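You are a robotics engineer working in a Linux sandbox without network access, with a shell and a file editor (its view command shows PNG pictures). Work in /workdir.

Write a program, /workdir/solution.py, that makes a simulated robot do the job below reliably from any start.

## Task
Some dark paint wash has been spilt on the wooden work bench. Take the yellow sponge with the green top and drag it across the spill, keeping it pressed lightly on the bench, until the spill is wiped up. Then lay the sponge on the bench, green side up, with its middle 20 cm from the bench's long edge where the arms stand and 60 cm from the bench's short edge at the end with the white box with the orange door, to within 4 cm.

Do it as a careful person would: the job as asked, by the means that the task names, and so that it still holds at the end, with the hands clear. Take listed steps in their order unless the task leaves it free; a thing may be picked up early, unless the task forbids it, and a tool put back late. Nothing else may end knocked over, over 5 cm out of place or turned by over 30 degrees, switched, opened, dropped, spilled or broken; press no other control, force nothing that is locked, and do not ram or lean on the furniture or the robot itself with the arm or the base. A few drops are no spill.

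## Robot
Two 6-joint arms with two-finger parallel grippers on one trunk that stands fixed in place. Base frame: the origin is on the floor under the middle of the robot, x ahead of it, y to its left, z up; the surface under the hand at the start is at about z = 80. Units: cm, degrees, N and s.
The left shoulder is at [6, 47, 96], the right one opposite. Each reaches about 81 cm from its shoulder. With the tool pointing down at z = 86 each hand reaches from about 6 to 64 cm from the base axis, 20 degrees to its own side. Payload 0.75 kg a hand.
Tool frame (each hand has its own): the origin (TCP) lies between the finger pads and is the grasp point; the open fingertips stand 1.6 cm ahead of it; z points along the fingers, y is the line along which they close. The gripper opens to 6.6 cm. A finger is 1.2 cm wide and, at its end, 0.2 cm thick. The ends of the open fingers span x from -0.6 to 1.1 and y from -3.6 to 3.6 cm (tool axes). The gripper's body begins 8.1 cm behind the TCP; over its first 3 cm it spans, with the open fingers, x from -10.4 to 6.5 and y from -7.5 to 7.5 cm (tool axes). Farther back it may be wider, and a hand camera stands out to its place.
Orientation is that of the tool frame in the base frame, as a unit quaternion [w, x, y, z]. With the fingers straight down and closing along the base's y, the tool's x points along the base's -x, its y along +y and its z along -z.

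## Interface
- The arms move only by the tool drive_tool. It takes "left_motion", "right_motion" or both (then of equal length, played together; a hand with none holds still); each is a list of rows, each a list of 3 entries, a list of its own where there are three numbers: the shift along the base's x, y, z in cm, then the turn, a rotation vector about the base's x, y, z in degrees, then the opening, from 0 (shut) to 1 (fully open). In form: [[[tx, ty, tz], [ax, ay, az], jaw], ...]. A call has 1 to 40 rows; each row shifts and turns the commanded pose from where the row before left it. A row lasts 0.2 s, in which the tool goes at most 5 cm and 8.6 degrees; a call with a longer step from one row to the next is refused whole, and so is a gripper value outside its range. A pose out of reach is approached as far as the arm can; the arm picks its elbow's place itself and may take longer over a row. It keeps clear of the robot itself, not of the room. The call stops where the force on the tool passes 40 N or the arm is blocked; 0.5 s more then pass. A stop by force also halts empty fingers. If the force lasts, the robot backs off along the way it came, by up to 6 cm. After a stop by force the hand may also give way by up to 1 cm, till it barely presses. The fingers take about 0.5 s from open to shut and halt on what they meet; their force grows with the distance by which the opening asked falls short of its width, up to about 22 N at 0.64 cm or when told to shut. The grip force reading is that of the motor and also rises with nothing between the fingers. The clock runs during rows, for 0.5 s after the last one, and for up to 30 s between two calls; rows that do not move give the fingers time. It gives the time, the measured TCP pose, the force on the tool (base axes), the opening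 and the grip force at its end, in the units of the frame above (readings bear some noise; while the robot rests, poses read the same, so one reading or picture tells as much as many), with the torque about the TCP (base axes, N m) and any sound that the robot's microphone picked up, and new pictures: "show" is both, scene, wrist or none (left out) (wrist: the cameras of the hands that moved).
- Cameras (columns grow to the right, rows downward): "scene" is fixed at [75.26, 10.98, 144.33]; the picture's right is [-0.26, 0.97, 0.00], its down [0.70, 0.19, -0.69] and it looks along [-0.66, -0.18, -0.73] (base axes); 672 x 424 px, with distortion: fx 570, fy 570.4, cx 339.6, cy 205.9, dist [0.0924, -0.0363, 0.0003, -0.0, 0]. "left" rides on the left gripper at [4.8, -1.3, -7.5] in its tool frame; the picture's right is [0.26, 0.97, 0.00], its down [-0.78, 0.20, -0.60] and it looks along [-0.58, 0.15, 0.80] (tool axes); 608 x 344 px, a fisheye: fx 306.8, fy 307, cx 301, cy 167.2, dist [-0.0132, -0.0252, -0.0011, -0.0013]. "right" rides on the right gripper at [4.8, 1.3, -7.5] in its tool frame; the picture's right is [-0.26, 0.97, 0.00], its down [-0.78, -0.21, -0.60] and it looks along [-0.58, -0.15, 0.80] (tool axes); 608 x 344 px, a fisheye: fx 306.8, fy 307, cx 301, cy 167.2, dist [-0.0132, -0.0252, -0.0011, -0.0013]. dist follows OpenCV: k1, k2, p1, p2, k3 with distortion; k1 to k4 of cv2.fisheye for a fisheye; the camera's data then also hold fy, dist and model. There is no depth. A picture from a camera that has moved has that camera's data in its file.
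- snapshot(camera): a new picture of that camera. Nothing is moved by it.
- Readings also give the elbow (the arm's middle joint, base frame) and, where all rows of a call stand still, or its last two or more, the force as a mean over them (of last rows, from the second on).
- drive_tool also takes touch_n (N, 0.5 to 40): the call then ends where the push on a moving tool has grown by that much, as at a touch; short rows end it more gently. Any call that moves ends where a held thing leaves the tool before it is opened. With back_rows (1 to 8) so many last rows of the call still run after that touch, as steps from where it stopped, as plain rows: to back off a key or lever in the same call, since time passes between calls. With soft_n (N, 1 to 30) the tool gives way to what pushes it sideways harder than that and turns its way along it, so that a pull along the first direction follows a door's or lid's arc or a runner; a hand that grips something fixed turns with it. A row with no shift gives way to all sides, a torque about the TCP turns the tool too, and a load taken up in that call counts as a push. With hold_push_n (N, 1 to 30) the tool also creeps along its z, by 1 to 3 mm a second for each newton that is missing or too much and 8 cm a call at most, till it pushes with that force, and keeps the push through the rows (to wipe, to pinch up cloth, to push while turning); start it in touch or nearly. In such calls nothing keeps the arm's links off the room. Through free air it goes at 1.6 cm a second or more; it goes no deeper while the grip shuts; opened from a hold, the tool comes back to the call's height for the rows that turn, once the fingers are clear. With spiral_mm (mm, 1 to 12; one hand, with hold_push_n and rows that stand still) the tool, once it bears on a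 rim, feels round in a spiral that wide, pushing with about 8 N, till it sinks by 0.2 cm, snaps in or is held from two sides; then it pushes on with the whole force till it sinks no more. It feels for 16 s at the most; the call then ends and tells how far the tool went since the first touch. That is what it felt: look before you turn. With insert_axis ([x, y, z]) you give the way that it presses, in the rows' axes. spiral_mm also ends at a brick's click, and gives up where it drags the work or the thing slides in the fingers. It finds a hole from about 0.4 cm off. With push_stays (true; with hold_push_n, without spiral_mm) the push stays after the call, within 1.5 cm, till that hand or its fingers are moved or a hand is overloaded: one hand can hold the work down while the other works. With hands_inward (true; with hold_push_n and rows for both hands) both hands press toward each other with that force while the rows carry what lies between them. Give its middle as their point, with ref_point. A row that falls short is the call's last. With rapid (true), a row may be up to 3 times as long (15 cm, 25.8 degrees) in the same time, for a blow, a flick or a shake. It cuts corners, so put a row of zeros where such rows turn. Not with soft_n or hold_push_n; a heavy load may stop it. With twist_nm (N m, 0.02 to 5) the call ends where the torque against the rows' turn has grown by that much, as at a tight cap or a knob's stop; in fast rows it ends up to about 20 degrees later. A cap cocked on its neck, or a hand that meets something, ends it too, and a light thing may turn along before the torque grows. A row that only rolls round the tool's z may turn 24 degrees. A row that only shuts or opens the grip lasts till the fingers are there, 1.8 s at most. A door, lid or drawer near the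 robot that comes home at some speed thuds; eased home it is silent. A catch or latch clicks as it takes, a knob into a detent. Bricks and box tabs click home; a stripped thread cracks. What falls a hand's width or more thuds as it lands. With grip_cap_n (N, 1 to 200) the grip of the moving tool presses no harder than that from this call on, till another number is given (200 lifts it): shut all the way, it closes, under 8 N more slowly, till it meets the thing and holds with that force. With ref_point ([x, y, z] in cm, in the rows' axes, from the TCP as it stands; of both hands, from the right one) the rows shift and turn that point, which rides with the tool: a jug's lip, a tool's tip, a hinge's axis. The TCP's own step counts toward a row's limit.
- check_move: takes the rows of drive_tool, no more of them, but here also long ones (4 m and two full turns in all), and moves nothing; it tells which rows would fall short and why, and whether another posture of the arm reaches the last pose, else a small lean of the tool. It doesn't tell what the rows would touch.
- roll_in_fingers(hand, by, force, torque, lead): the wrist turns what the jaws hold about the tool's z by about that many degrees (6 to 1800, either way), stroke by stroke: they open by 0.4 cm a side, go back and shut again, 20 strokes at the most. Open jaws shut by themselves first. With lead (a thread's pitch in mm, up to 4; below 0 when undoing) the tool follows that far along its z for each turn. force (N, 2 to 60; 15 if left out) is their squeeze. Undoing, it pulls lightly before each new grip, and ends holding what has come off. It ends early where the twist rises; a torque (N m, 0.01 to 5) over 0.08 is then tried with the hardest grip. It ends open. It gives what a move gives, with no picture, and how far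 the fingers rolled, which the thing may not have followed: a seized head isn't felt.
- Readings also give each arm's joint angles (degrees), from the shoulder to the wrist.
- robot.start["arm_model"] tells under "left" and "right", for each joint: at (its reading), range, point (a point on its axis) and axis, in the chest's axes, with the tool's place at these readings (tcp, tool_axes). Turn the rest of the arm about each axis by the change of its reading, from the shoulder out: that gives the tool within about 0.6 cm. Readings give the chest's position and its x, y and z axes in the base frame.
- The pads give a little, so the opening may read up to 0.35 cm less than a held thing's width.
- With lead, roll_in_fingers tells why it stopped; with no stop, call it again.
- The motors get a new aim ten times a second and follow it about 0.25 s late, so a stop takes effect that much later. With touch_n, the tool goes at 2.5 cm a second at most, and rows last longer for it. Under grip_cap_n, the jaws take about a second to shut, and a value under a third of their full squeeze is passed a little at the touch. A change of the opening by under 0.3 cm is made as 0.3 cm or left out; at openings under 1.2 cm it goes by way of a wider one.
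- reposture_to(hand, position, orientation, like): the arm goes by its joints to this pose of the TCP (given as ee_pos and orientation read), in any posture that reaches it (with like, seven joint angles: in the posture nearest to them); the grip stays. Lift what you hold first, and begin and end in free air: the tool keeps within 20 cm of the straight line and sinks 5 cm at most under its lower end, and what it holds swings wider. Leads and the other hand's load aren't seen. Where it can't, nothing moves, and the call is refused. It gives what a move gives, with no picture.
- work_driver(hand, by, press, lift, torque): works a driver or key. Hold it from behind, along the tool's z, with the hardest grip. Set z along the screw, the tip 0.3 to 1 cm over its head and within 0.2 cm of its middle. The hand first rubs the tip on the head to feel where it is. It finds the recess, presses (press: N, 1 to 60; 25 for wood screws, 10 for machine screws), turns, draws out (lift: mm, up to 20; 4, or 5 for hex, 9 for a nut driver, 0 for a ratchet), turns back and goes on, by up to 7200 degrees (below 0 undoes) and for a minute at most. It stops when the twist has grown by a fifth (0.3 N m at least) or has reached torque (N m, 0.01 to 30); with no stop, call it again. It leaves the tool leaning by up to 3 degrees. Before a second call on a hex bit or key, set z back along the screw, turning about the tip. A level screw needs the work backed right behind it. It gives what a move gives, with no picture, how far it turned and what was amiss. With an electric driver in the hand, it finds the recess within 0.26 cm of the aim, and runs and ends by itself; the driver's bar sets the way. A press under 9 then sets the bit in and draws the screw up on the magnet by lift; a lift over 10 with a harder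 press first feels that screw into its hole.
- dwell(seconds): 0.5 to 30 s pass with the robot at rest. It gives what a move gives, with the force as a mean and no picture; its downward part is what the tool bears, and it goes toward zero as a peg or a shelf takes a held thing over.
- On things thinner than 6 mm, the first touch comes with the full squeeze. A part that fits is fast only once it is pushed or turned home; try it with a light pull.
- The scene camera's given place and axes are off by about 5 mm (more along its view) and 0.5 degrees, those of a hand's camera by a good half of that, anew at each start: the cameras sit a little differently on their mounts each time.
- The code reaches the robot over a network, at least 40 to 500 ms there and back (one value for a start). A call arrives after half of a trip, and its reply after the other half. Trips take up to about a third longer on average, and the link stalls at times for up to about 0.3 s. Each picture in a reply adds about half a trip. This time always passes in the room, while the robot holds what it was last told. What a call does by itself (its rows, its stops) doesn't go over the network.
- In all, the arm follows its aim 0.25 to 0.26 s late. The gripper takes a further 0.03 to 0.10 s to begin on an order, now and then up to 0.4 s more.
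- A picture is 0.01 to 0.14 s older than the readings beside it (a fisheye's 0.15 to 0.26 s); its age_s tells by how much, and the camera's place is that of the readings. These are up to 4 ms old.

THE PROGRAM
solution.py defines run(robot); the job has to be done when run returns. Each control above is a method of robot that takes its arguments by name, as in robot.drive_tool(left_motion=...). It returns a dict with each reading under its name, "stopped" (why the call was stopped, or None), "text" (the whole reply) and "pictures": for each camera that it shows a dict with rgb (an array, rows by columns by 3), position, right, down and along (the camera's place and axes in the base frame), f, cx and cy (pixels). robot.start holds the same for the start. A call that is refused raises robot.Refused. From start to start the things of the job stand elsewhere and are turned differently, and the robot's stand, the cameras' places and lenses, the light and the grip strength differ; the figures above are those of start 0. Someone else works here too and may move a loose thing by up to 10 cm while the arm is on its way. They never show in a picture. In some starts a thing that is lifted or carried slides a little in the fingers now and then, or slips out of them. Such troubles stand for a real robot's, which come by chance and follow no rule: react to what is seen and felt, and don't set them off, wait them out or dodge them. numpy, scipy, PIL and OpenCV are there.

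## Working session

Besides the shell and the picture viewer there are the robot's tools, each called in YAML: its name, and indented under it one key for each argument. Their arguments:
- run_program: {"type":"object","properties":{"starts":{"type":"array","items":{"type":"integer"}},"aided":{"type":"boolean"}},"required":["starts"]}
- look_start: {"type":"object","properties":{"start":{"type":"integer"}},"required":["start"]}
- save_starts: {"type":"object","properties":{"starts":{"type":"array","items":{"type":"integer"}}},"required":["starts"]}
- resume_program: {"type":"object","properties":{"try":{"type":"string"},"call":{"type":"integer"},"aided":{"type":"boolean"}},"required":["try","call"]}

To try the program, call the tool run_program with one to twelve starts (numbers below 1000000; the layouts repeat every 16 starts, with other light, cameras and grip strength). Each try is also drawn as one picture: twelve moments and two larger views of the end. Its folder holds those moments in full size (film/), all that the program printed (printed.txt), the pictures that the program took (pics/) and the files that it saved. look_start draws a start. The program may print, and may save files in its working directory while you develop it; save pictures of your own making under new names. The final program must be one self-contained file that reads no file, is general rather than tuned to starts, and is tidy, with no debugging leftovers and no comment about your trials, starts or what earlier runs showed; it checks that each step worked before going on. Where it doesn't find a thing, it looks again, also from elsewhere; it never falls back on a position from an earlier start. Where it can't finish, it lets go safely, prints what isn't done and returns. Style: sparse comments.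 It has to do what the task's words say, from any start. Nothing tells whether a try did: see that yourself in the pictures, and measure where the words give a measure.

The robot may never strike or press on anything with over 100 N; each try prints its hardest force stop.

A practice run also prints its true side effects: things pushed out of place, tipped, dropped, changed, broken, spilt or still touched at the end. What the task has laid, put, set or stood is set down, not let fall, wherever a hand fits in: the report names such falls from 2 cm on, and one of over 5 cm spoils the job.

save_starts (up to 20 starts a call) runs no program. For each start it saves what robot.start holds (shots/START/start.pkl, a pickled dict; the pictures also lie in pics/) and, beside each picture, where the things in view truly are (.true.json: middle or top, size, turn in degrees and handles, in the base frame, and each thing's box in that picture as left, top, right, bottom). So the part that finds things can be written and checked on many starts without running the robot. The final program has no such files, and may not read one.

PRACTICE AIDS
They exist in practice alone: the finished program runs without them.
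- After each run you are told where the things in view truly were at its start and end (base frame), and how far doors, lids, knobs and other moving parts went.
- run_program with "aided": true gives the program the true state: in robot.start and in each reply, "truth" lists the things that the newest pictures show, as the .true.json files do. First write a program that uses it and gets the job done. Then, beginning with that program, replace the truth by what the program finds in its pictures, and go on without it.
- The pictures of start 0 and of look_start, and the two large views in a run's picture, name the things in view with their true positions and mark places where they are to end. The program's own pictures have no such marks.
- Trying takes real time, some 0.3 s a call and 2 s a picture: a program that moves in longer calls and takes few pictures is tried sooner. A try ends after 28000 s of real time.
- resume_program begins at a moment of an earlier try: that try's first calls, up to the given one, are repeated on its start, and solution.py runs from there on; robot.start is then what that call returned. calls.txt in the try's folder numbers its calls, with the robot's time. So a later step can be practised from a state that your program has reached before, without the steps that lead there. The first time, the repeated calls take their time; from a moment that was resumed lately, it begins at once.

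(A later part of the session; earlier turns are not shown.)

```bash
cd /workdir; ls; ls dev runs | head -100; cat dev/build.sh; wc -l dev/p_*.py
```

```text
dev
pics
runs
shots
solution.py
start0
dev:
build.sh
cam.py
dbg.py
e1.py
e2.py
e3.py
e4.py
e5.py
kin.py
lib0.py
m.jpg
m.png
m2.jpg
mont.py
ov2.py
ov_left0.jpg
ov_left1.jpg
ov_right0.jpg
ov_right1.jpg
ov_scene0.jpg
ov_scene1.jpg
overview.py
p_bench.py
p_cam.py
p_grasp.py
p_hand.py
p_job.py
p_sponge.py
summ.py
t1.py
t2.py
t3.py
t4.py
t5.py
t6.py
t6.txt
t7.py
t8.py
top_right.jpg
top_scene.jpg
tops.py
tops2.py
z.py

runs:
002_start8
003_start0
006_start3
007_start3
008_start3
009_start3
010_start0
010_start3
011_start1
011_start2
011_start4
011_start5
011_start6
011_start7
011_start8
011_start9
#!/bin/sh
cd /workdir; cat dev/p_cam.py dev/p_sponge.py dev/p_bench.py dev/p_hand.py dev/p_grasp.py dev/p_job.py ${1:+dev/dbg.py} > solution.py; python -c "import solution"
   72 dev/p_bench.py
   85 dev/p_cam.py
  150 dev/p_grasp.py
  100 dev/p_hand.py
  211 dev/p_job.py
  145 dev/p_sponge.py
  763 total
```

```bash
cd /workdir; cat dev/p_cam.py dev/p_sponge.py
```

```text
import cv2
import numpy as np
from scipy import ndimage
from scipy.optimize import least_squares
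from scipy.spatial.transform import Rotation as Rot

BENCH_Z = 80.0
SPONGE_HALF = np.array([4.71, 3.21])
SPONGE_HEIGHT = 3.2
SPONGE_TOP = BENCH_Z + SPONGE_HEIGHT
PAD_THICKNESS = 0.66
PAD_CORNER = 0.8
TIP = np.array([0.8, 3.35, 1.6])
TOE = np.array([0.6, 3.33, 1.6])
GOAL = (20.0, 60.0)
HOVER_Z = 92.0
PRESS = {"hold_push_n": 2, "insert_axis": [0, 0, -1]}


def heading(deg):
    return np.array([np.cos(np.radians(deg)), np.sin(np.radians(deg))])


def bearing(v):
    return float(np.degrees(np.arctan2(v[1], v[0])))


def wrap(deg, period=360.0):
    return (deg + period / 2) % period - period / 2


class View:
    """A picture with its camera model."""

    def __init__(self, picture, hand=None):
        self.rgb = picture["rgb"]
        self.hand = hand
        self.pos = np.array(picture["position"], float)
        u, _, vt = np.linalg.svd(np.array([picture[k] for k in ("right", "down", "along")], float))
        self.axes = u @ vt
        self.focal = np.array([picture["f"], picture.get("fy", picture["f"])], float)
        self.centre = np.array([picture["cx"], picture["cy"]], float)
        k = np.array(picture.get("dist", [0.0] * 5), float)
        self.angles = np.linspace(0, 1.3, 400)
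        if picture.get("model") == "fisheye":
            t = self.angles
            self.radii = t * (1 + k[0] * t**2 + k[1] * t**4 + k[2] * t**6 + k[3] * t**8)
        else:
            self.angles *= 0.65
            t = np.tan(self.angles)
            self.radii = t * (1 + k[0] * t**2 + k[1] * t**4 + k[4] * t**6)
        self.radii = np.maximum.accumulate(self.radii)

    def project(self, points):
        q = (np.asarray(points, float) - self.pos) @ self.axes.T
        r = np.hypot(q[..., 0], q[..., 1]) + 1e-9
        radius = np.interp(np.arctan2(r, q[..., 2]), self.angles, self.radii, right=10.0)
        return q[..., :2] * (radius / r)[..., None] * self.focal + self.centre

    def rays(self, pixels):
        q = (np.asarray(pixels, float) - self.centre) / self.focal
        r = np.hypot(q[..., 0], q[..., 1]) + 1e-9
        angle = np.interp(r, self.radii, self.angles)
        local = np.concatenate([q * (np.sin(angle) / r)[..., None], np.cos(angle)[..., None]], -1)
        return local @ self.axes

    def on_plane(self, pixels, z):
        return cut(self.pos, self.rays(pixels), z)


def cut(origin, rays, z):
    """Where rays meet the level z; rays that never do end far away."""
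    return origin[:2] + rays[..., :2] * ((z - origin[2]) / np.minimum(rays[..., 2], -1e-3))[..., None]


def box_distance(points, half, corner=0.0):
    q = np.abs(points) - half + corner
    return np.linalg.norm(np.maximum(q, 0), axis=-1) + np.minimum(q.max(-1), 0) - corner


def green_mask(rgb):
    r, g, b = cv2.GaussianBlur(rgb.astype(np.float32), (0, 0), 1.0).transpose(2, 0, 1)
    mask = (g - r > 0.09 * g + 3) & (g - b > 0.06 * g + 2)
    mask = cv2.morphologyEx(mask.astype(np.uint8), cv2.MORPH_OPEN, np.ones((3, 3), np.uint8))
    return ndimage.binary_fill_holes(mask)


def sample(image, pixels):
    return ndimage.map_coordinates(image, [pixels[..., 1], pixels[..., 0]], order=1, mode="nearest")


def in_picture(view, pixels, margin=2):
    size = np.array(view.rgb.shape[1::-1])
    return ((pixels > margin) & (pixels < size - 1 - margin)).all(-1)


def find_mount_error(view, tcp, rot):
    """Shift of a hand camera (tool axes) that puts the open fingertips where they are seen."""
    grey = np.log(cv2.GaussianBlur(view.rgb[..., 1].astype(np.float32), (0, 0), 1.0) + 20)
    step = 0.02
    xs, ys = np.arange(-1.4, 2.4, step), np.arange(1.8, 5.8, step)
    run = np.arange(4, 38)
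    tips = []
    for sign in (-1, 1):
        x, y = np.meshgrid(xs, sign * ys, indexing="ij")
        local = np.stack([x, y, np.full_like(x, TIP[2])], -1)
        patch = ndimage.gaussian_filter(sample(grey, view.project(tcp + local @ rot.as_matrix().T)), 1.5)
        up, out = np.gradient(patch)
        inner = np.sort([np.roll(-out, i, 0) for i in run], 0)[:24].mean(0)
        upper = np.sort([np.roll(up, (round(0.25 * i), -i), (0, 1)) for i in run], 0)[:24].mean(0)
        score = (np.maximum(inner, 0) * np.maximum(upper, 0))[40:, :-40]
        i, j = np.unravel_index(score.argmax(), score.shape)
        if score[i, j] < 0.02**2:
            return None
        tips.append(local[i + 40, j])
    scale = 2 * TIP[1] / (tips[1][1] - tips[0][1])
    if abs(scale - 1) > 0.12 or abs(tips[1][0] - tips[0][0]) > 0.2:
        return None
    camera = rot.inv().apply(view.pos - tcp)
    return TIP * [1, 0, 1] - scale * (np.mean(tips, 0) - camera) - camera


def behind_fingers(view, pixels):
    """Which pixels of a hand camera lie on or next to its fingers."""
    if view.hand is None:
        return np.zeros(pixels.shape[:-1], bool)
    tcp, rot, gap = view.hand
    origin = rot.inv().apply(view.pos - tcp)
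    rays = view.rays(pixels) @ rot.as_matrix()
    p = origin + rays * ((TIP[2] - origin[2]) / np.maximum(rays[..., 2:], 1e-3))
    x, out = p[..., 0] - TIP[0], np.abs(p[..., 1]) - gap / 2
    slope = np.where(p[..., 1] * origin[1] > 0, 0.3, 0.55)
    return (x < 0.25 - 0.17 * np.maximum(out, 0)) & (out > -0.2 + slope * np.maximum(-x - 1.2, 0))


def pad_outline(view, mask):
    """Points on the free rim of the green pad, and the outward directions there."""
    contours, _ = cv2.findContours(mask.astype(np.uint8), cv2.RETR_EXTERNAL, cv2.CHAIN_APPROX_NONE)
    rim = np.vstack([ndimage.gaussian_filter1d(c[:, 0].astype(float), 3, axis=0, mode="wrap") for c in contours])
    tangent = np.roll(rim, -1, 0) - np.roll(rim, 1, 0)
    normal = tangent[:, ::-1] * [-1, 1] / (np.linalg.norm(tangent, axis=1, keepdims=True) + 1e-9)
    keep = slice(None, None, max(1, len(rim) // 140))
    rim, normal = rim[keep], normal[keep]
    steps = np.arange(-3, 8.1, 0.5)
    red = cv2.GaussianBlur(view.rgb[..., 0].astype(np.float32), (0, 0), 0.9)
    profile = sample(red, rim[:, None] + steps[:, None] * normal[:, None])
    rise = profile[:, 2:] - profile[:, :-2]
    points = rim + normal * steps[1:-1][rise.argmax(1)][:, None]
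    outside, inside = sample(red, points + 2.5 * normal), sample(red, points - 2.5 * normal)
    free = (outside > 1.3 * inside + 15) & (outside > 70)
    free &= in_picture(view, points) & in_picture(view, rim) & ~behind_fingers(view, points)
    return points[free], normal[free]


class Sighting:
    """The sponge as one camera sees it. For a hand camera, rise and tilt tell how the hand truly stands."""

    def __init__(self, params):
        self.xy, self.yaw, self.rise = params[:2], float(params[2]), float(params[3])
        self.tilt = Rot.from_rotvec([params[4], params[5], 0], degrees=True)


def find_sponge(view, tilt_sd=4.0):
    green = green_mask(view.rgb)
    labels, count = ndimage.label(green)
    blobs = []
    for k, box in enumerate(ndimage.find_objects(labels), 1):
        rows, cols = np.nonzero(labels[box] == k)
        if len(rows) < 60:
            continue
        flat = view.on_plane(np.stack([cols + box[1].start, rows + box[0].start], -1), SPONGE_TOP)
        centre, area = flat.mean(0), cv2.contourArea(cv2.convexHull(flat.astype(np.float32)))
        if 10 < centre[0] < 70 and abs(centre[1]) < 65 and area < 150:
            blobs.append((area, k, centre))
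    if not blobs or max(blobs)[0] < 12:
        return None
    centre = max(blobs)[2]
    mask = np.isin(labels, [k for _, k, c in blobs if np.linalg.norm(c - centre) < 6])
    points, normal = pad_outline(view, mask)
    if len(points) < 25:
        return None
    rays = view.rays(points)
    per_pixel = np.linalg.norm(view.on_plane(points + normal, SPONGE_TOP) - view.on_plane(points, SPONGE_TOP), axis=1)
    sigma = np.hypot(per_pixel, 0.04)
    pivot = view.pos if view.hand is None else view.hand[0]
    prior = np.array([0.2, 0.3, 0.3] if view.hand is None else [1.0, tilt_sd, tilt_sd])

    def rig(p):
        tilt = Rot.from_rotvec([p[4], p[5], 0], degrees=True).as_matrix()
        return pivot + tilt @ (view.pos - pivot) + [0, 0, p[3]], tilt

    def axes(p):
        return np.array([heading(p[2]), heading(p[2] + 90)])

    def on_pad(p):
        origin, tilt = rig(p)
        return np.array([(cut(origin, rays @ tilt.T, SPONGE_TOP - d) - p[:2]) @ axes(p).T for d in (0.1, PAD_THICKNESS)])

    def errors(p):
        return box_distance(on_pad(p), SPONGE_HALF, PAD_CORNER).min(0) / sigma

    def residuals(p):
        e = errors(p)
        return np.concatenate([np.sign(e) * np.sqrt(2 * np.log1p(e**2 / 2)), 2 * p[3:] / prior])

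    grid = np.stack(np.meshgrid(np.linspace(-1, 1, 12), np.linspace(-1, 1, 8)), -1).reshape(-1, 2) * (SPONGE_HALF - 0.7)

    def misfit(p):
        origin, tilt = rig(p)
        top = np.column_stack([p[:2] + grid @ axes(p), np.full(len(grid), SPONGE_TOP)])
        pixels = view.project(view.pos + (top - origin) @ tilt)
        bare = in_picture(view, pixels) & (sample(view.rgb[..., 0], pixels) > 140) & (sample(green * 1.0, pixels) < 0.5)
        return bare.mean() * 2 + (np.abs(errors(p)) > 2.5).mean()

    flat = view.on_plane(points, SPONGE_TOP)
    seeds = []
    for yaw in np.arange(0, 180, 7.5):
        frame = axes([0, 0, yaw])
        local = flat @ frame.T
        low, high = np.percentile(local, 3, 0) + SPONGE_HALF, np.percentile(local, 97, 0) - SPONGE_HALF
        for a in (low[0], high[0]):
            for b in (low[1], high[1]):
                seeds.append(np.array([*(np.array([a, b]) @ frame), yaw, 0, 0, 0]))
    seeds.sort(key=lambda p: np.minimum(np.abs(errors(p)) * sigma, 1.0).mean() + misfit(p) * 0.2)
    fits = [least_squares(residuals, p, x_scale=[1, 1, 10, 1, 5, 5], max_nfev=40) for p in seeds[:4]]
    best = min(fits, key=lambda f: f.cost / len(points) + misfit(f.x))
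    straight = np.abs(on_pad(best.x)[0][np.abs(errors(best.x)) < 2]) < SPONGE_HALF - 1.2 * PAD_CORNER
    if misfit(best.x) > 0.35 or straight.sum(0).min() < 5:
        return None
    return Sighting(best.x)
```

```bash
cd /workdir; cat dev/p_bench.py dev/p_hand.py dev/p_grasp.py
```

```text
CELL = 0.25
GRID = np.stack(np.meshgrid(np.arange(8, 66, CELL), np.arange(-85, 45, CELL), indexing="ij"), -1)


def grow(mask, radius):
    disc = cv2.getStructuringElement(cv2.MORPH_ELLIPSE, (2 * round(radius / CELL) + 1,) * 2)
    return cv2.dilate(mask.astype(np.uint8), disc) > 0


def shrink(mask, radius):
    return ~grow(~mask, radius)


def patches(mask, least):
    labels, _ = ndimage.label(mask)
    areas = np.bincount(labels.ravel()) * CELL**2
    return [labels == k for k in np.argsort(-areas) if k and areas[k] >= least]


class Chart:
    """A picture laid out flat on the bench top."""

    def __init__(self, view):
        pixels = view.project(np.dstack([GRID, np.full(GRID.shape[:2], BENCH_Z)]))
        self.seen = in_picture(view, pixels) & ~behind_fingers(view, pixels)
        if view.hand is not None:
            self.seen &= np.linalg.norm((pixels - view.centre) / view.focal, axis=-1) < 0.92
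        smooth = cv2.GaussianBlur(view.rgb.astype(np.float32), (0, 0), 0.8)
        rgb = cv2.remap(smooth, pixels.astype(np.float32), None, cv2.INTER_LINEAR) * self.seen[..., None]
        colour = np.median(rgb[rgb[..., 0] >= np.percentile(rgb[self.seen][:, 0], 85)], 0)
        # Shade on the wood is darker but redder, so it hardly shows in twice red less blue.
        tone = np.array([2, 0, -1])
        self.wood = (patches(grow(shrink(rgb @ tone > 0.7 * colour @ tone, 0.5), 0.5), 0) or [~self.seen])[0]

        lit = (self.wood & (rgb[..., 2] > 0.85 * colour[2])).astype(np.float32)
        weight = cv2.GaussianBlur(lit, (0, 0), 6 / CELL)[..., None]
        plain = (cv2.GaussianBlur(rgb * lit[..., None], (0, 0), 6 / CELL) + 0.01 * colour) / (weight + 0.01)
        if colour[1] > 228:
            plain[..., 0] = (plain * [1, 1.12, 1.27]).max(-1)
        self.ratio = rgb / (plain + 1)
        r, g, b = self.ratio.transpose(2, 0, 1)
        self.bare = self.seen & ~grow(self.seen & ((r < 0.42) | (g > 1.25 * r)), 0.75)
        self.paint = self.bare & (g < 0.86) & (self.ratio @ tone < 0.88)

    def edge(self, inward):
        """Points on the bench's straight edge that has the wood toward the heading inward, and its normal."""
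        rim = GRID[self.wood & grow(shrink(self.seen, 1.0) & ~self.wood, CELL)]
        best = rim[:0]
        for normal in map(heading, inward + np.arange(-10, 10.1, 0.5)):
            offset = rim @ normal - np.percentile(GRID[self.wood][::5] @ normal, 0.05)
            best = max(best, rim[np.abs(offset) < 0.4], key=len)
        if len(best) * CELL < 6:
            return None
        normal = np.linalg.svd(best - best.mean(0), full_matrices=False)[2][1]
        normal *= np.sign(normal @ heading(inward))
        return (best, normal) if abs(wrap(bearing(normal) - inward)) < 12 else None

    def spill(self, zone):
        """The largest even, dark patch that lies free on the wood, and whether all of it is in view."""
        for patch in patches(ndimage.binary_fill_holes(shrink(grow(self.paint & zone, 0.25), 0.25)), 18):
            core, ring = shrink(patch, 0.5), grow(patch, 1.5) & ~grow(patch, 0.5)
            free = (self.wood & ring).sum() > max(0.85 * (self.bare & ring).sum(), 0.4 * ring.sum())
            if not free or core.sum() < 0.4 * patch.sum():
                continue
            r, g, b = np.median(self.ratio[core], 0)
            even = np.std(self.ratio[core][:, 0]) < 0.1
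            sharp = g < 0.85 * np.median(self.ratio[self.wood & ring][:, 1])
            if 0.45 < r < 0.8 and 0.65 < b / r < 1.1 and even and sharp:
                return patch, self.bare[ring].mean() > 0.97
        return None, False


DOWN = Rot.from_matrix(np.diag([-1.0, 1.0, -1.0]))
WRIST = np.array([0.0, 0.0, -20.0])
ARM_LENGTH = 60.6
EASY_STRETCH, MOST_STRETCH = 54.0, 58.3


def attitude(yaw, lean=0.0, roll=0.0):
    """Tool orientation: fingers down, tipped forward along the heading yaw by lean."""
    return Rot.from_euler("ZXY", [yaw, roll, -lean], degrees=True) * DOWN


class Hand:
    def __init__(self, rig, side):
        self.rig, self.side = rig, side
        self.sign = 1 if side == "left" else -1
        self.shoulder = np.array(rig.state["arm_model"][side]["point"][1]) + rig.state["chest position"]
        self.jaw = 1.0
        self.mounts = []

    def read(self, name):
        return np.array(self.rig.state[f"{self.side}_{name}"], float)

    @property
    def pos(self):
        return self.read("ee_pos")

    @property
    def rot(self):
        return Rot.from_quat(np.roll(self.read("orientation"), -1))

    @property
    def gap(self):
        return float(self.read("finger_gap"))

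    def outward(self, xy):
        return bearing(np.array(xy[:2]) - self.shoulder[:2])

    def stretch(self, pos, rot):
        """Distance from shoulder to wrist in that pose; infinite if the arm would be folded up or its wrist straight."""
        span = pos + rot.apply(WRIST) - self.shoulder
        length = np.linalg.norm(span)
        slope = np.arcsin(span[2] / length) - np.arccos(min(length / ARM_LENGTH, 1))
        forearm = np.append(heading(bearing(span)) * np.cos(slope), np.sin(slope))
        return length if length > 20 and forearm @ rot.apply([0, 0, 1]) < np.cos(np.radians(12)) else np.inf

    def shift(self, shift=(0, 0, 0), turn=(0, 0, 0), speed=3.0, rows=1, **options):
        """Returns why the move was stopped, if it was."""
        count = int(np.ceil(max(rows, np.linalg.norm(shift) / speed, np.linalg.norm(turn) / 7.0)))
        row = [(np.array(shift, float) / count).tolist(), (np.array(turn, float) / count).tolist(), self.jaw]
        for left in range(count, 0, -40):
            self.rig.state = self.rig.robot.drive_tool(**{f"{self.side}_motion": [row] * min(left, 40)}, **options)
            if self.rig.state["stopped"]:
                return self.rig.state["stopped"]
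        return None

    def go(self, pos, rot=None, within=0.5, tries=3, speed=3.0, **options):
        """The joints lag and stick, so what the readings say is missing gets added on. The height may be left out."""
        for _ in range(tries):
            shift = np.append(pos, self.pos[len(pos):]) - self.pos
            turn = np.zeros(3) if rot is None else (rot * self.rot.inv()).as_rotvec(degrees=True)
            if np.linalg.norm(shift) < within and np.linalg.norm(turn) < 1 + 3 * within:
                break
            stopped = self.shift(shift, turn, speed, **options)
            if stopped:
                return stopped
        return None

    def rise_to(self, z, speed=2.0):
        for _ in range(5):
            if self.pos[2] > z - 0.3 or self.shift((0, 0, z + 0.3 - self.pos[2]), speed=speed):
                break

    def grip(self, jaw):
        self.jaw = jaw
        self.shift(rows=6)

    def park(self):
        if self.pos[2] < HOVER_Z:
            self.rise_to(HOVER_Z)
        self.go([29, 38 * self.sign, 100], attitude(0), within=3, tries=2, speed=4)

    def look(self, picture=None):
        picture = picture or self.rig.robot.snapshot(camera=self.side)["pictures"][self.side]
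        view = View(picture, (self.pos, self.rot, self.gap))
        if self.gap > 6.55 and len(self.mounts) < 7:
            mount = find_mount_error(view, self.pos, self.rot)
            if mount is not None:
                self.mounts.append(mount)
        if self.mounts:
            view.pos += self.rot.apply(np.median(self.mounts, 0))
        return view

    def look_at(self, xy):
        """A picture from above with that place between the fingers."""
        yaw, distance = self.outward(xy), np.linalg.norm(xy - self.shoulder[:2])
        stand = xy - max(8, distance - 52) * heading(yaw) + 2 * self.sign * heading(yaw - 90)
        self.go([*stand, 99], attitude(yaw), within=1.5, tries=2, speed=4)
        return self.look()


class Lost(Exception):
    """The sponge is no longer held as it was."""


class Grasp:
    """One hand's hold on the sponge, across its width.

    The jaws open barely wider than the sponge. So the hand comes in rolled, lays its lower finger against one side,
    and rolls level while it nudges the sponge, which brings the other finger down just past the far side.
    """

    APPROACH = ((0, -3.3, 8), (14, -4.4, 3), (14, -4.2, 1))
    HOOK = ((14, -3.2), (13, -2.6), (9, -2.3), (5, -2.0), (1, -1.8))
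    DEPTH = 1.9

    def __init__(self, hand, seen, lean, middle):
        self.hand, self.seen, self.lean = hand, seen, lean
        outward = hand.outward(seen.xy)
        self.yaw = outward + wrap(seen.yaw - outward, 180)
        # The arm holds its height best going outward; the middle of the bench strip is the safest way to nudge.
        wanted = heading(outward) + [0.04 * (middle - seen.xy[0]), 0]
        self.low = 1 if wanted @ heading(self.yaw - 90) > 0 else -1
        self.tilt, self.ahead, self.rest = Rot.identity(), 0.7, SPONGE_TOP

    def pose(self, roll, across, height):
        """The pose with the lower fingertip that far across from the sponge's middle and that high over its top."""
        rot = attitude(self.yaw, self.lean, -self.low * roll)
        toe = np.append(self.seen.xy + self.low * heading(self.yaw - 90) * across, SPONGE_TOP + height - self.seen.rise)
        return toe - rot.apply(TOE * [1, self.low, 1]), self.seen.tilt.inv() * rot

    def toes(self):
        """Across and height, as in pose, of the lower and of the other fingertip."""
        tips = self.hand.pos + (self.seen.tilt * self.hand.rot).apply([TOE * [1, s * self.low, 1] for s in (1, -1)])
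        across = (tips[:, :2] - self.seen.xy) @ heading(self.yaw - 90) * self.low
        return across, tips[:, 2] + self.seen.rise - SPONGE_TOP

    def follow(self, shift, tilt=None):
        """Looks again; true if the sponge still lies about as before."""
        before, now = self.seen, find_sponge(self.hand.look(), 4.0 if tilt is None else 8.0)
        if now is None or (tilt and np.degrees((now.tilt * before.tilt.inv()).magnitude()) > tilt):
            return False
        turn = wrap(now.yaw - self.yaw, 180)
        self.seen, self.yaw = now, self.yaw + turn
        return np.linalg.norm(now.xy - before.xy) < shift and abs(turn) < 12

    def approach(self):
        for stage in self.APPROACH:
            high = stage[2] > 5
            if self.hand.go(*self.pose(*stage), within=0.5 if stage[2] > 2 else 0.25, tries=2, speed=3 if high else 2):
                return False
            if not self.follow(3.5 if high else 1.5):
                return False
        return True

    def straddle(self):
        hand = self.hand
        for _ in range(4):
            if hand.go(*self.pose(14, -4.0, -0.8), within=0, tries=1, speed=0.6) or not self.follow(1.0, tilt=5):
                return False
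            if self.toes()[1][0] < -0.45:
                break
        else:
            return False
        for roll, across in self.HOOK:
            if hand.go(*self.pose(roll, across, -0.8), within=0, tries=1, speed=0.3):
                return False
        for _ in range(5):
            if not self.follow(3.0, tilt=5):
                return False
            across, height = self.toes()
            if across[0] > -3.0 or across[1] < 3.0:
                return False
            if height.mean() < 0.3 - self.DEPTH:
                return True
            if hand.go(*self.pose(0, -3.2, max(height.mean() - 0.8, -self.DEPTH)), within=0, tries=1, speed=0.4):
                return False
        return False

    def shut(self):
        hand, seen = self.hand, self.seen
        spin = Rot.from_euler("z", hand.outward(hand.pos), degrees=True)
        self.tilt = spin.inv() * seen.tilt * spin
        self.ahead = (seen.xy - hand.pos[:2]) @ heading(self.yaw)
        self.lean = np.degrees(np.arcsin((seen.tilt * hand.rot).apply([0, 0, 1])[:2] @ heading(self.yaw)))
        self.rest = hand.pos[2]
        hand.grip(0.0)
        self.check()
        if green_mask(hand.look().rgb).mean() < 0.04:
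            raise Lost

    def holds(self):
        return 2.3 < self.hand.gap < 4.6

    def pose_at(self, xy, yaw):
        """The pose in which the held sponge lies flat there. The hand's tilt error turns with the arm."""
        spin = Rot.from_euler("z", self.hand.outward(xy), degrees=True)
        return xy - self.ahead * heading(yaw), spin * self.tilt.inv() * spin.inv() * attitude(yaw, self.lean)

    def stretch(self, xy, yaw):
        pos, rot = self.pose_at(xy, yaw)
        return self.hand.stretch(np.append(pos, SPONGE_TOP + 2), rot)

    def check(self, stopped=None):
        if not (stopped or self.holds()):
            self.hand.grip(0.0)
        if stopped or not self.holds():
            raise Lost

    def carry(self, xy, yaw):
        hand = self.hand
        if hand.pos[2] < self.rest + 0.9:
            hand.rise_to(self.rest + 1.2, speed=1)
            # Lifting leaves the command well above the hand, which would float up to it on the way.
            self.check(hand.shift((0, 0, -0.8)))
        pos, rot = self.pose_at(xy, yaw)
        if np.linalg.norm(pos - hand.pos[:2]) > 8 and abs(yaw - self.yaw) > 20:
            self.check(hand.go(0.65 * hand.pos[:2] + 0.35 * pos, tries=1, speed=2))
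        self.check(hand.go(pos, rot, within=0.7, speed=2))
        self.yaw = yaw

    def set_down(self):
        """Lowers the sponge until it bears lightly on the bench."""
        for rows in (15, 10, 10, 10, 10):
            z = self.hand.pos[2]
            if self.hand.shift(rows=rows, **PRESS) or (rows < 15 and z - self.hand.pos[2] < 0.3):
                break

    def drag(self, xy):
        self.check(self.hand.go(self.pose_at(xy, self.yaw)[0], within=0.8, tries=2, speed=1.5, **PRESS))

    def let_go(self):
        """Opens and draws the fingers up in steps; a sponge that clings to them is put down and shaken off."""
        hand = self.hand
        hand.shift((0, 0, 1.0), speed=1)
        hand.grip(1.0)
        rest = hand.pos[2]
        for twist in (3, -3, 5, -5, 0):
            for height in (1.2, 2.6):
                hand.rise_to(rest + height, speed=0.6)
                seen = find_sponge(hand.look(), 8.0)
                if seen is None or seen.rise < self.seen.rise - 0.6 - 0.2 * height:
                    break
            else:
                hand.rise_to(HOVER_Z)
                return
            hand.go([*hand.pos[:2], rest + 0.3], within=0.3, speed=0.6)
            hand.shift(np.append(0.15 * twist * heading(self.yaw + 90), 0), (0, 0, twist), speed=0.3)
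        hand.rise_to(HOVER_Z, speed=0.6)
```

```bash
cd /workdir; cat dev/p_job.py dev/dbg.py dev/summ.py dev/t5.py dev/mont.py
```

```text
class Stuck(Exception):
    """The job can't go on."""


class Job:
    def __init__(self, robot):
        self.robot, self.state = robot, robot.start
        self.left, self.right = Hand(self, "left"), Hand(self, "right")
        self.grasp = None
        self.wiped, self.laid, self.wipes = False, False, 0

    @property
    def must_wipe(self):
        return not self.wiped and self.wipes < 4

    def other(self, hand):
        return self.right if hand is self.left else self.left

    def scene(self):
        return View(self.robot.snapshot(camera="scene")["pictures"]["scene"])

    def find_bench(self):
        """Measures the corner at the box's end, which is the right one as seen from the arms' side."""
        pictures = self.robot.start["pictures"]
        charts = [Chart(View(pictures["scene"])), Chart(self.right.look(pictures["right"]))]
        long_edge, short_edge = (charts[0].edge(a) or charts[1].edge(a) for a in (0, 90))
        self.left.park()
        for stand in ([24, -30, 104], [30, -50, 104], [30, -68, 104], [38, -45, 108]):
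            if long_edge and short_edge:
                break
            self.right.go(stand, attitude(0, -10), within=2, tries=2)
            chart = Chart(self.right.look())
            long_edge, short_edge = long_edge or chart.edge(0), short_edge or chart.edge(90)
        if not (long_edge and short_edge):
            raise Stuck("the bench's edges weren't found")

        # A hand's camera is true only close to its fingers, so the short edge is measured from right over it.
        near = np.array([long_edge[0][:, 0].mean() + 11, short_edge[0][:, 1].mean()])
        for height in (96, 90, 90):
            self.right.go([near[0] - 2, near[1] + 2, height], attitude(0), within=1, tries=2, speed=4)
            edge = Chart(self.right.look()).edge(90)
            if edge:
                moved = edge[1] @ (edge[0].mean(0) - near) / edge[1][1]
                near[1] += moved
                if height < 95 and abs(moved) < 1.5:
                    break
        self.right.park()
        points, self.inward = Chart(self.scene()).edge(0) or long_edge
        self.along = heading(bearing(self.inward) + 90)
        self.corner = near + self.inward * (self.inward @ (points.mean(0) - near))
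        self.goal = self.on_bench(*GOAL)

    def on_bench(self, from_long, from_short):
        return self.corner + from_long * self.inward + from_short * self.along

    def lookouts(self):
        """Pictures of the bench: from the scene camera, then from the hands at one place after another."""
        yield self.scene()
        for hand, ys in ((self.left, (28, 14, 2)), (self.right, (-8, -22, -36))):
            for y in ys:
                hand.go([self.corner[0] + 3, y, 104], attitude(0), within=2, tries=2, speed=4)
                yield hand.look()
            hand.park()
            yield self.scene()

    def find_spill(self):
        zone = ((GRID - self.corner) @ self.inward > 2) & ((GRID - self.corner) @ self.along > 3)
        spill, whole = next((found for found in (Chart(v).spill(zone) for v in self.lookouts()) if found[0] is not None),
                            (None, False))
        if spill is None:
            raise Stuck("the spill wasn't found")
        if not whole:
            self.left.park()
            closer = Chart(self.right.look_at(GRID[spill].mean(0))).spill(grow(spill, 10))[0]
            spill = spill if closer is None else spill | closer
        self.spill = spill
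        self.left.park()
        self.right.park()

    def find_sponge(self):
        seen = next(filter(None, map(find_sponge, self.lookouts())), None)
        if seen is None:
            raise Stuck("the sponge wasn't found lying green side up")
        return Sighting([*seen.xy, seen.yaw, 0, 0, 0])

    def strokes(self, hand):
        """The sponge's heading and its path: there and back over the spill, lane by lane, across the arm's direction."""
        points = GRID[self.spill]
        yaw = hand.outward(points.mean(0))
        out, side = heading(yaw), heading(yaw + 90 * hand.sign)
        radii, spans = points @ out, points @ side
        spare = max(0, np.ptp(radii) / 2 + 1.8 - SPONGE_HALF[0])
        path = []
        for lane in (radii.min() + radii.max()) / 2 + np.linspace(-spare, spare, 1 + int(np.ceil(spare / 3))):
            end = spans[np.abs(radii - lane) < SPONGE_HALF[0] + 1].max() + 1
            path += [lane * out + span * side for span in (spans.min() - 3.5, end, spans.min() - 3.5)]
        return yaw, path

    def plan(self, seen):
        """The grasp that gets the most done with the arm most at ease, whether it wipes, and whether it lays."""
        options = []
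        for hand in (self.left, self.right):
            yaw, path = self.strokes(hand)
            for lean in (0, 10, 15, 20, 25, 30):
                grasp = Grasp(hand, seen, lean, self.corner[0] + 15)
                taking = max(hand.stretch(*grasp.pose(*stage)) for stage in ((0, -2, -2), (0, -3, 4), (14, -4, 0)))
                wiping = max(grasp.stretch(xy, yaw) for xy in path)
                laying = grasp.stretch(self.goal, hand.outward(self.goal))
                wipes = self.must_wipe and wiping < MOST_STRETCH
                lays = (wipes or not self.must_wipe) and laying < MOST_STRETCH
                strain = max(EASY_STRETCH, taking, wiping if wipes else 0, laying if lays else 0) + lean / 20
                if taking < MOST_STRETCH:
                    options.append((bool(wipes), bool(lays), -strain, grasp))
        if not options:
            raise Stuck("the sponge is out of reach")
        wipes, lays, _, grasp = max(options, key=lambda option: option[:3])
        return grasp, wipes, lays

    def between_hands(self):
        """A dry place that both hands reach well."""
        places = [self.on_bench(9, d) for d in range(10, 100, 2)]
        places = [p for p in places if self.wiped or np.linalg.norm(GRID[self.spill] - p, axis=1).min() > 8]
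        return min(places, key=lambda p: max(np.linalg.norm(p - hand.shoulder[:2]) for hand in (self.left, self.right)))

    def wipe(self, grasp):
        yaw, path = self.strokes(grasp.hand)
        grasp.carry(path[0], yaw)
        grasp.set_down()
        if grasp.hand.pos[2] > grasp.rest + 1.2:
            raise Lost
        for xy in path[1:]:
            grasp.drag(xy)
        self.wipes += 1
        grasp.rest = grasp.hand.pos[2]
        aside = GRID[self.spill].mean(0) + [0, 18 * grasp.hand.sign]
        grasp.carry(aside, grasp.hand.outward(aside))

    def inspect(self, hand):
        """Looks for paint that is left, with the scene camera and with the free hand."""
        charts = [Chart(self.scene()), Chart(hand.look_at(GRID[self.spill].mean(0)))]
        hand.park()
        left = [p for chart in charts for p in patches(chart.paint & grow(self.spill, 3.5), 0.3)]
        in_view = (charts[0].bare | charts[1].bare)[self.spill].mean() > 0.95
        self.wiped = in_view and not left
        for patch in left:
            self.spill = self.spill | grow(patch, 1.0)

    def release(self):
        grasp, self.grasp = self.grasp, None
        if grasp is None:
            return
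        if grasp.hand.gap > 1:
            grasp.set_down()
            grasp.let_go()
        else:
            grasp.hand.rise_to(HOVER_Z)
            grasp.hand.grip(1.0)

    def use(self, grasp, wipes, lays):
        """Takes the sponge that the fingers hover over, and gets as far as this one hold allows."""
        if not grasp.straddle():
            grasp.let_go()
            return
        self.grasp = grasp
        try:
            grasp.shut()
            if wipes:
                self.wipe(grasp)
                self.inspect(self.other(grasp.hand))
            place = self.goal if lays and not self.must_wipe else self.between_hands()
            grasp.carry(place, grasp.hand.outward(place))
        except Lost:
            pass
        self.release()

    def work(self):
        self.find_bench()
        self.find_spill()
        seen = self.find_sponge()
        for _ in range(16):
            grasp, wipes, lays = self.plan(seen)
            hand = grasp.hand
            self.other(hand).park()
            if grasp.approach():
                self.use(grasp, wipes, lays)
                seen = None
            else:
                hand.rise_to(HOVER_Z)
                seen = find_sponge(hand.look())
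            if seen is None:
                hand.park()
                seen = self.find_sponge()
            self.laid = not self.must_wipe and np.linalg.norm(seen.xy - self.goal) < 3
            if self.laid:
                return
        raise Stuck("the tries are used up")


def run(robot):
    job = Job(robot)
    try:
        job.work()
    except (Stuck, robot.Refused) as trouble:
        print(f"Stopped: {trouble}.")
        job.release()
    job.left.park()
    job.right.park()
    print("The spill is wiped up." if job.wiped else "Not done: the spill isn't wiped up.")
    print("The sponge lies at its place." if job.laid else "Not done: the sponge isn't laid at its place.")


import pickle, traceback
np.set_printoptions(precision=2,suppress=True,linewidth=220)
def angles(rot):
    yaw, roll, pitch = (rot * DOWN.inv()).as_euler("ZXY", degrees=True)
    return np.array([yaw, -pitch, roll])
class Spy:
    def __init__(s,robot): s.r=robot; s.start=robot.start; s.Refused=robot.Refused; s.log=[('start',{},robot.start)]; s.truth=None; s.n=0; s.see(robot.start)
    def see(s,r):
        s.truth=None
        for t in r.get('truth') or []:
            if t['name']=='sponge': s.truth=t
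    def __getattr__(s,name):
        f=getattr(s.r,name)
        def g(**kw):
            r=f(**kw); s.n+=1; s.log.append((name,kw,r)); s.see(r)
            if name=='drive_tool':
                for k in ('left','right'):
                    if k+'_motion' in kw:
                        m=kw[k+'_motion']
                        print(f"    #{s.n} {r['time_s']:.0f}s {k[0]}{'P' if 'hold_push_n' in kw else ' '} d",np.sum([x[0] for x in m],0),'p',np.array(r[k+'_ee_pos']),angles(Rot.from_quat(np.roll(r[k+'_orientation'],-1))).round(1),'F',r[k+'_force'],'g',r[k+'_finger_gap'],r[k+'_gripper_force'],(r['stopped'] and 'STOP '+r['stopped']) or '')
            return r
        return g
    def save(s): pickle.dump(s.log,open('log.pkl','wb'))
    def tr(s): return s.truth and (s.truth['centre'],s.truth['yaw'],s.truth['tilt'])
SPY=[None]
def _wrap(cls,name,after=None):
    f=getattr(cls,name)
    def g(self,*a,**k):
        print(f'> {name} at #{SPY[0].n}')
        r=f(self,*a,**k)
        print(f'< {name}',after(self,r) if after else r)
        return r
    setattr(cls,name,g)
_fs=find_sponge
def find_sponge(view,*a):
    s=_fs(view,*a)
    print(f'  #{SPY[0].n} see','scene' if view.hand is None else 'hand',s and (np.round(s.xy,2).tolist(),round(s.yaw,1),round(s.rise,2),s.tilt.as_rotvec(degrees=True)[:2].round(1).tolist()),'truth',SPY[0].tr())
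    return s
_fo=Grasp.follow
def _follow(self,*a,**k):
    r=_fo(self,*a,**k); print('  follow',r,'toes',*self.toes(),'dyaw %.1f'%wrap(self.yaw-angles(self.seen.tilt*self.hand.rot)[0],180)); return r
Grasp.follow=_follow
_edge=Chart.edge
def _e(self,a):
    r=_edge(self,a); print('  edge',a,r and (r[0].mean(0),round(bearing(r[1]),1),len(r[0])*CELL)); return r
Chart.edge=_e
_wrap(Job,'find_bench',lambda s,r:(s.corner,s.goal))
_wrap(Job,'find_spill',lambda s,r:(GRID[s.spill].mean(0),s.spill.sum()*CELL**2))
_wrap(Job,'plan',lambda s,r:(r[0].hand.side,'lean',r[0].lean,'low',r[0].low,'yaw',round(r[0].yaw),r[1:]))
_wrap(Job,'inspect',lambda s,r:(s.wiped,s.spill.sum()*CELL**2))
for n in ('wipe','release'): _wrap(Job,n)
for n in ('approach','straddle','let_go'): _wrap(Grasp,n)
_wrap(Grasp,'shut',lambda s,r:(r,'ahead %.2f lean %.1f rest %.2f'%(s.ahead,s.lean,s.rest)))
_run=run
def run(robot):
    SPY[0]=robot=Spy(robot)
    try: _run(robot)
    except Exception: traceback.print_exc(); print(traceback.format_exc())
    finally: robot.save()
import sys,re,glob,pickle,numpy as np
for d in sorted(sum([glob.glob(f'/workdir/runs/{a}*') for a in sys.argv[1:]],[])):
    t=open(d+'/printed.txt').read()
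    ev=[]
    for l in t.split('\n'):
        if l.startswith('< plan'): m=re.findall(r"'(\w+)', 'lean', (\d+).*\((\w+), (\w+)\)",l)[0]; ev.append(f'{m[0][0].upper()}{m[1]}{m[2][0]}{m[3][0]}')
        elif l.startswith('< approach False'): ev.append('appr-x')
        elif l.startswith('< straddle False'): ev.append('STRAD-X')
        elif l.startswith('> wipe'): ev.append('wipe')
        elif l.startswith('< inspect'): ev.append('clean' if 'True' in l else 'DIRTY')
        elif l.startswith('> let_go'): ev.append('rel')
        elif 'STOP' in l: ev.append('STOP['+l.split('STOP')[1][18:70]+']')
        elif 'Traceback' in l or 'Not done' in l or 'Stopped' in l: ev.append(l)
        elif 'see' in l and 'None truth' in l: ev.append('none')
    g=re.findall(r'< find_bench.*',t)
    print(d.split('/')[-1],' '.join(ev),'|',g and re.sub(r'array|[()]| +','',g[0][13:]))
import sys; sys.path.insert(0,'dev')
from cam import start,truth
for f in ('p_cam','p_sponge','p_hand','p_bench'): exec(open(f'dev/{f}.py').read())
import time
np.set_printoptions(precision=2,suppress=True,linewidth=200)
def hview(s,side):
    rot=Rot.from_quat(np.roll(s[side+'_orientation'],-1)); pos=np.array(s[side+'_ee_pos'])
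    v=View(s['pictures'][side],(pos,rot,s[side+'_finger_gap'])); m=find_mount_error(v,pos,rot); v.pos+=rot.apply(m); return v
if __name__=='__main__':
  for n in range(56):
    s=start(n); sx,sy=truth(n)['bench front strip']['top'][:2]
    out=f'{n:2d}'
    for v in (View(s['pictures']['scene']),hview(s,'right')):
        t0=time.time(); c=Chart(v)
        for inward,k,tr in ((0,0,sx-14),(90,1,sy-115)):
            e=c.edge(inward)
            out+=' |'+(' '*22 if e is None else f' {e[0].mean(0)[k]-tr:5.1f} a{bearing(e[1])-inward:6.1f} n{len(e[0])*CELL:5.0f} ')
    print(out,round(time.time()-t0,2))
import sys,cv2,numpy as np
# mont.py out cols scale files...
out,cols,sc=sys.argv[1],int(sys.argv[2]),float(sys.argv[3])
L=[]
for f in sys.argv[4:]:
    im=cv2.imread(f); im=cv2.resize(im,None,fx=sc,fy=sc,interpolation=cv2.INTER_AREA if sc<1 else cv2.INTER_CUBIC)
    cv2.putText(im,f.split('/')[-1][:-4],(5,16),0,0.55,(0,0,255),2); L.append(im)
h=max(i.shape[0] for i in L); w=max(i.shape[1] for i in L)
L=[np.pad(i,((0,h-i.shape[0]),(0,w-i.shape[1]),(0,0))) for i in L]
while len(L)%cols: L.append(np.zeros_like(L[0]))
cv2.imwrite(out,np.vstack([np.hstack(L[i:i+cols]) for i in range(0,len(L),cols)]),[cv2.IMWRITE_JPEG_QUALITY,90])
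```

```bash
cd /workdir; python dev/summ.py 011; ls runs/011_start8/pics | head -30; sed -n 1,50p runs/011_start8/printed.txt | cut -c1-220
```

```text
011_start1 L25TT wipe clean rel | [20.33,-44.41],[41.04,15.34]
011_start2 L25TT wipe clean rel | [21.51,-43.9],[40.88,16.3]
011_start4 R25TT wipe clean rel | [19.48,-54.96],[40.12,4.82]
011_start5 L30TT wipe clean rel | [20.88,-50.19],[40.,10.1]
011_start6 L25TT wipe clean rel | [20.1,-45.65],[40.05,14.37]
011_start7 R30TT wipe clean rel | [26.2,-56.11],[46.41,3.82]
011_start8 L30TT none appr-x none L30TT none appr-x none L30TT none appr-x none L30TT none appr-x none L30TT none appr-x none L30TT none appr-x none L30TT none appr-x none L30TT none appr-x none L30TT none appr-x none L30TT none appr-x none L30TT none appr-x none L30TT none appr-x none L30TT none appr-x none L30TT none appr-x none L30TT none appr-x none L30TT none appr-x none Stopped: the tries are used up. Not done: the spill isn't wiped up. Not done: the sponge isn't laid at its place. | [25.75,-45.23],[45.97,14.7]
011_start9 L30TT wipe clean rel none none none none none | [19.2,-50.85],[40.37,8.74]
000_left.json
000_left.png
000_right.json
000_right.png
000_scene.json
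000_scene.png
005_right.json
005_right.png
007_right.json
007_right.png
012_scene.json
012_scene.png
013_scene.json
013_scene.png
014_scene.json
014_scene.png
017_left.json
017_left.png
019_left.json
019_left.png
021_scene.json
021_scene.png
024_left.json
024_left.png
026_left.json
026_left.png
028_scene.json
028_scene.png
031_left.json
031_left.png
> find_bench at #0
  edge 0 (array([25.92,  0.25]), -0.2, 89.25)
  edge 90 None
  edge 90 (array([ 32.62, -49.  ]), 86.9, 15.5)
    #1 2s l  d [-6.16  7.12 -4.99] p [ 29.31  37.74 100.16] [-0.2 -0.7  0.2] F [12.2, -5.3, 6.1] g 6.6 0.0 
    #2 5s r  d [  6.1  -43.55  -9.03] p [ 34.76 -47.07  97.08] [0.1 0.  0.9] F [3.3, 0.1, 6.2] g 6.6 0.1 
    #3 6s r  d [ 0.16  0.07 -1.08] p [ 34.93 -47.26  96.15] [0.  0.5 0.5] F [1.4, -1.3, 7.2] g 6.6 0.1 
  edge 90 (array([ 50.12, -46.05]), 87.6, 31.5)
    #5 8s r  d [-0.01  3.76 -6.15] p [ 34.96 -43.58  90.07] [-0.1  0.  -0.2] F [2.3, 0.9, 5.9] g 6.6 0.1 
  edge 90 (array([ 49.25, -45.7 ]), 88.0, 33.25)
    #7 9s r  d [0.   0.   2.23] p [ 34.47 -43.43  91.03] [ 0.  -1.9 -0.5] F [0.7, -2.1, -9.5] g 6.6 0.1 
    #8 10s r  d [0.   0.   1.27] p [ 34.48 -43.45  92.27] [ 0.  -1.9 -0.5] F [-0.2, 1.1, -9.8] g 6.6 0.1 
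    #9 12s r  d [-5.48  5.45  7.73] p [ 29.51 -37.88 100.24] [-0.1  0.1 -0.5] F [0.4, -0.9, -7.6] g 6.6 0.0 
  edge 0 (array([25.92,  0.25]), -0.2, 89.25)
< find_bench (array([ 25.75, -45.23]), array([45.97, 14.7 ]))
> find_spill at #10
< find_spill (array([43.65, -2.23]), np.float64(51.25))
  #12 see scene ([44.6, 21.45], 98.8, 0.12, [0.0, 0.2]) truth ([45.3, 21.7, 81.6], 99.0, 0)
> plan at #12
< plan ('left', 'lean', 30, 'low', -1, 'yaw', -81, (True, True))
> approach at #12
    #13 17s l  d [ 15.5  -16.15  -7.15] p [44.06 22.1  92.73] [-81.3  30.6  -1.3] F [-15.1, 5.4, -1.8] g 6.6 0.0 
    #14 18s l  d [ 0.53 -0.37  0.16] p [44.55 21.79 92.92] [-81.5  30.3  -0.5] F [-14.3, 5.8, -0.5] g 6.6 0.1 
  #15 see hand None truth ([45.3, 21.7, 81.6], 99.0, 0)
  follow False toes [-3.34  3.31] [8.07 8.  ] dyaw 0.3
< approach False
  #16 see hand None truth ([45.3, 21.7, 81.6], 99.0, 0)
    #17 22s l  d [-15.55  16.21   7.08] p [29.51 37.47 99.91] [-0.9 -0.7  1.4] F [11.5, -6.0, 0.9] g 6.6 0.1 
  #18 see scene ([44.58, 21.45], 98.8, 0.12, [0.0, 0.2]) truth ([45.3, 21.7, 81.6], 99.0, 0)
> plan at #18
< plan ('left', 'lean', 30, 'low', -1, 'yaw', -81, (True, True))
> approach at #18
    #19 26s l  d [ 15.06 -15.74  -7.02] p [44.02 22.09 92.84] [-81.   30.4  -1.1] F [-15.2, 4.9, -1.8] g 6.6 0.1 
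    #20 28s l  d [ 0.55 -0.36  0.05] p [44.59 21.87 92.9 ] [-81.1  30.3  -0.5] F [-14.2, 7.6, -0.2] g 6.6 0.0 
  #21 see hand None truth ([45.3, 21.7, 81.6], 99.0, 0)
  follow False toes [-3.27  3.39] [8.04 7.99] dyaw -0.1
< approach False
  #22 see hand None truth ([45.3, 21.7, 81.6], 99.0, 0)
    #23 32s l  d [-15.59  16.13   7.1 ] p [ 29.77  37.37 100.01] [-1.4 -0.4  1.3] F [12.1, -6.4, 2.3] g 6.6 0.1 
  #24 see scene ([44.59, 21.45], 98.8, 0.12, [0.0, 0.2]) truth ([45.3, 21.7, 81.6], 99.0, 0)
> plan at #24
< plan ('left', 'lean', 30, 'low', -1, 'yaw', -81, (True, True))
> approach at #24
    #25 36s l  d [ 14.81 -15.64  -7.12] p [43.86 22.51 92.99] [-80.8  30.3  -1.3] F [-14.7, 4.6, -2.0] g 6.6 0.0 
    #26 37s l  d [ 0.72 -0.78 -0.1 ] p [44.55 21.74 92.92] [-81.3  30.3  -0.4] F [-13.5, 6.5, -0.7] g 6.6 0.0 
  #27 see hand None truth ([45.3, 21.7, 81.6], 99.0, 0)
  follow False toes [-3.34  3.32] [8.06 8.01] dyaw 0.1
< approach False
  #28 see hand None truth ([45.3, 21.7, 81.6], 99.0, 0)
    #29 42s l  d [-15.55  16.26   7.08] p [29.7  37.45 99.93] [-0.9 -0.6  1.4] F [10.4, -5.9, 1.0] g 6.6 0.0 
```

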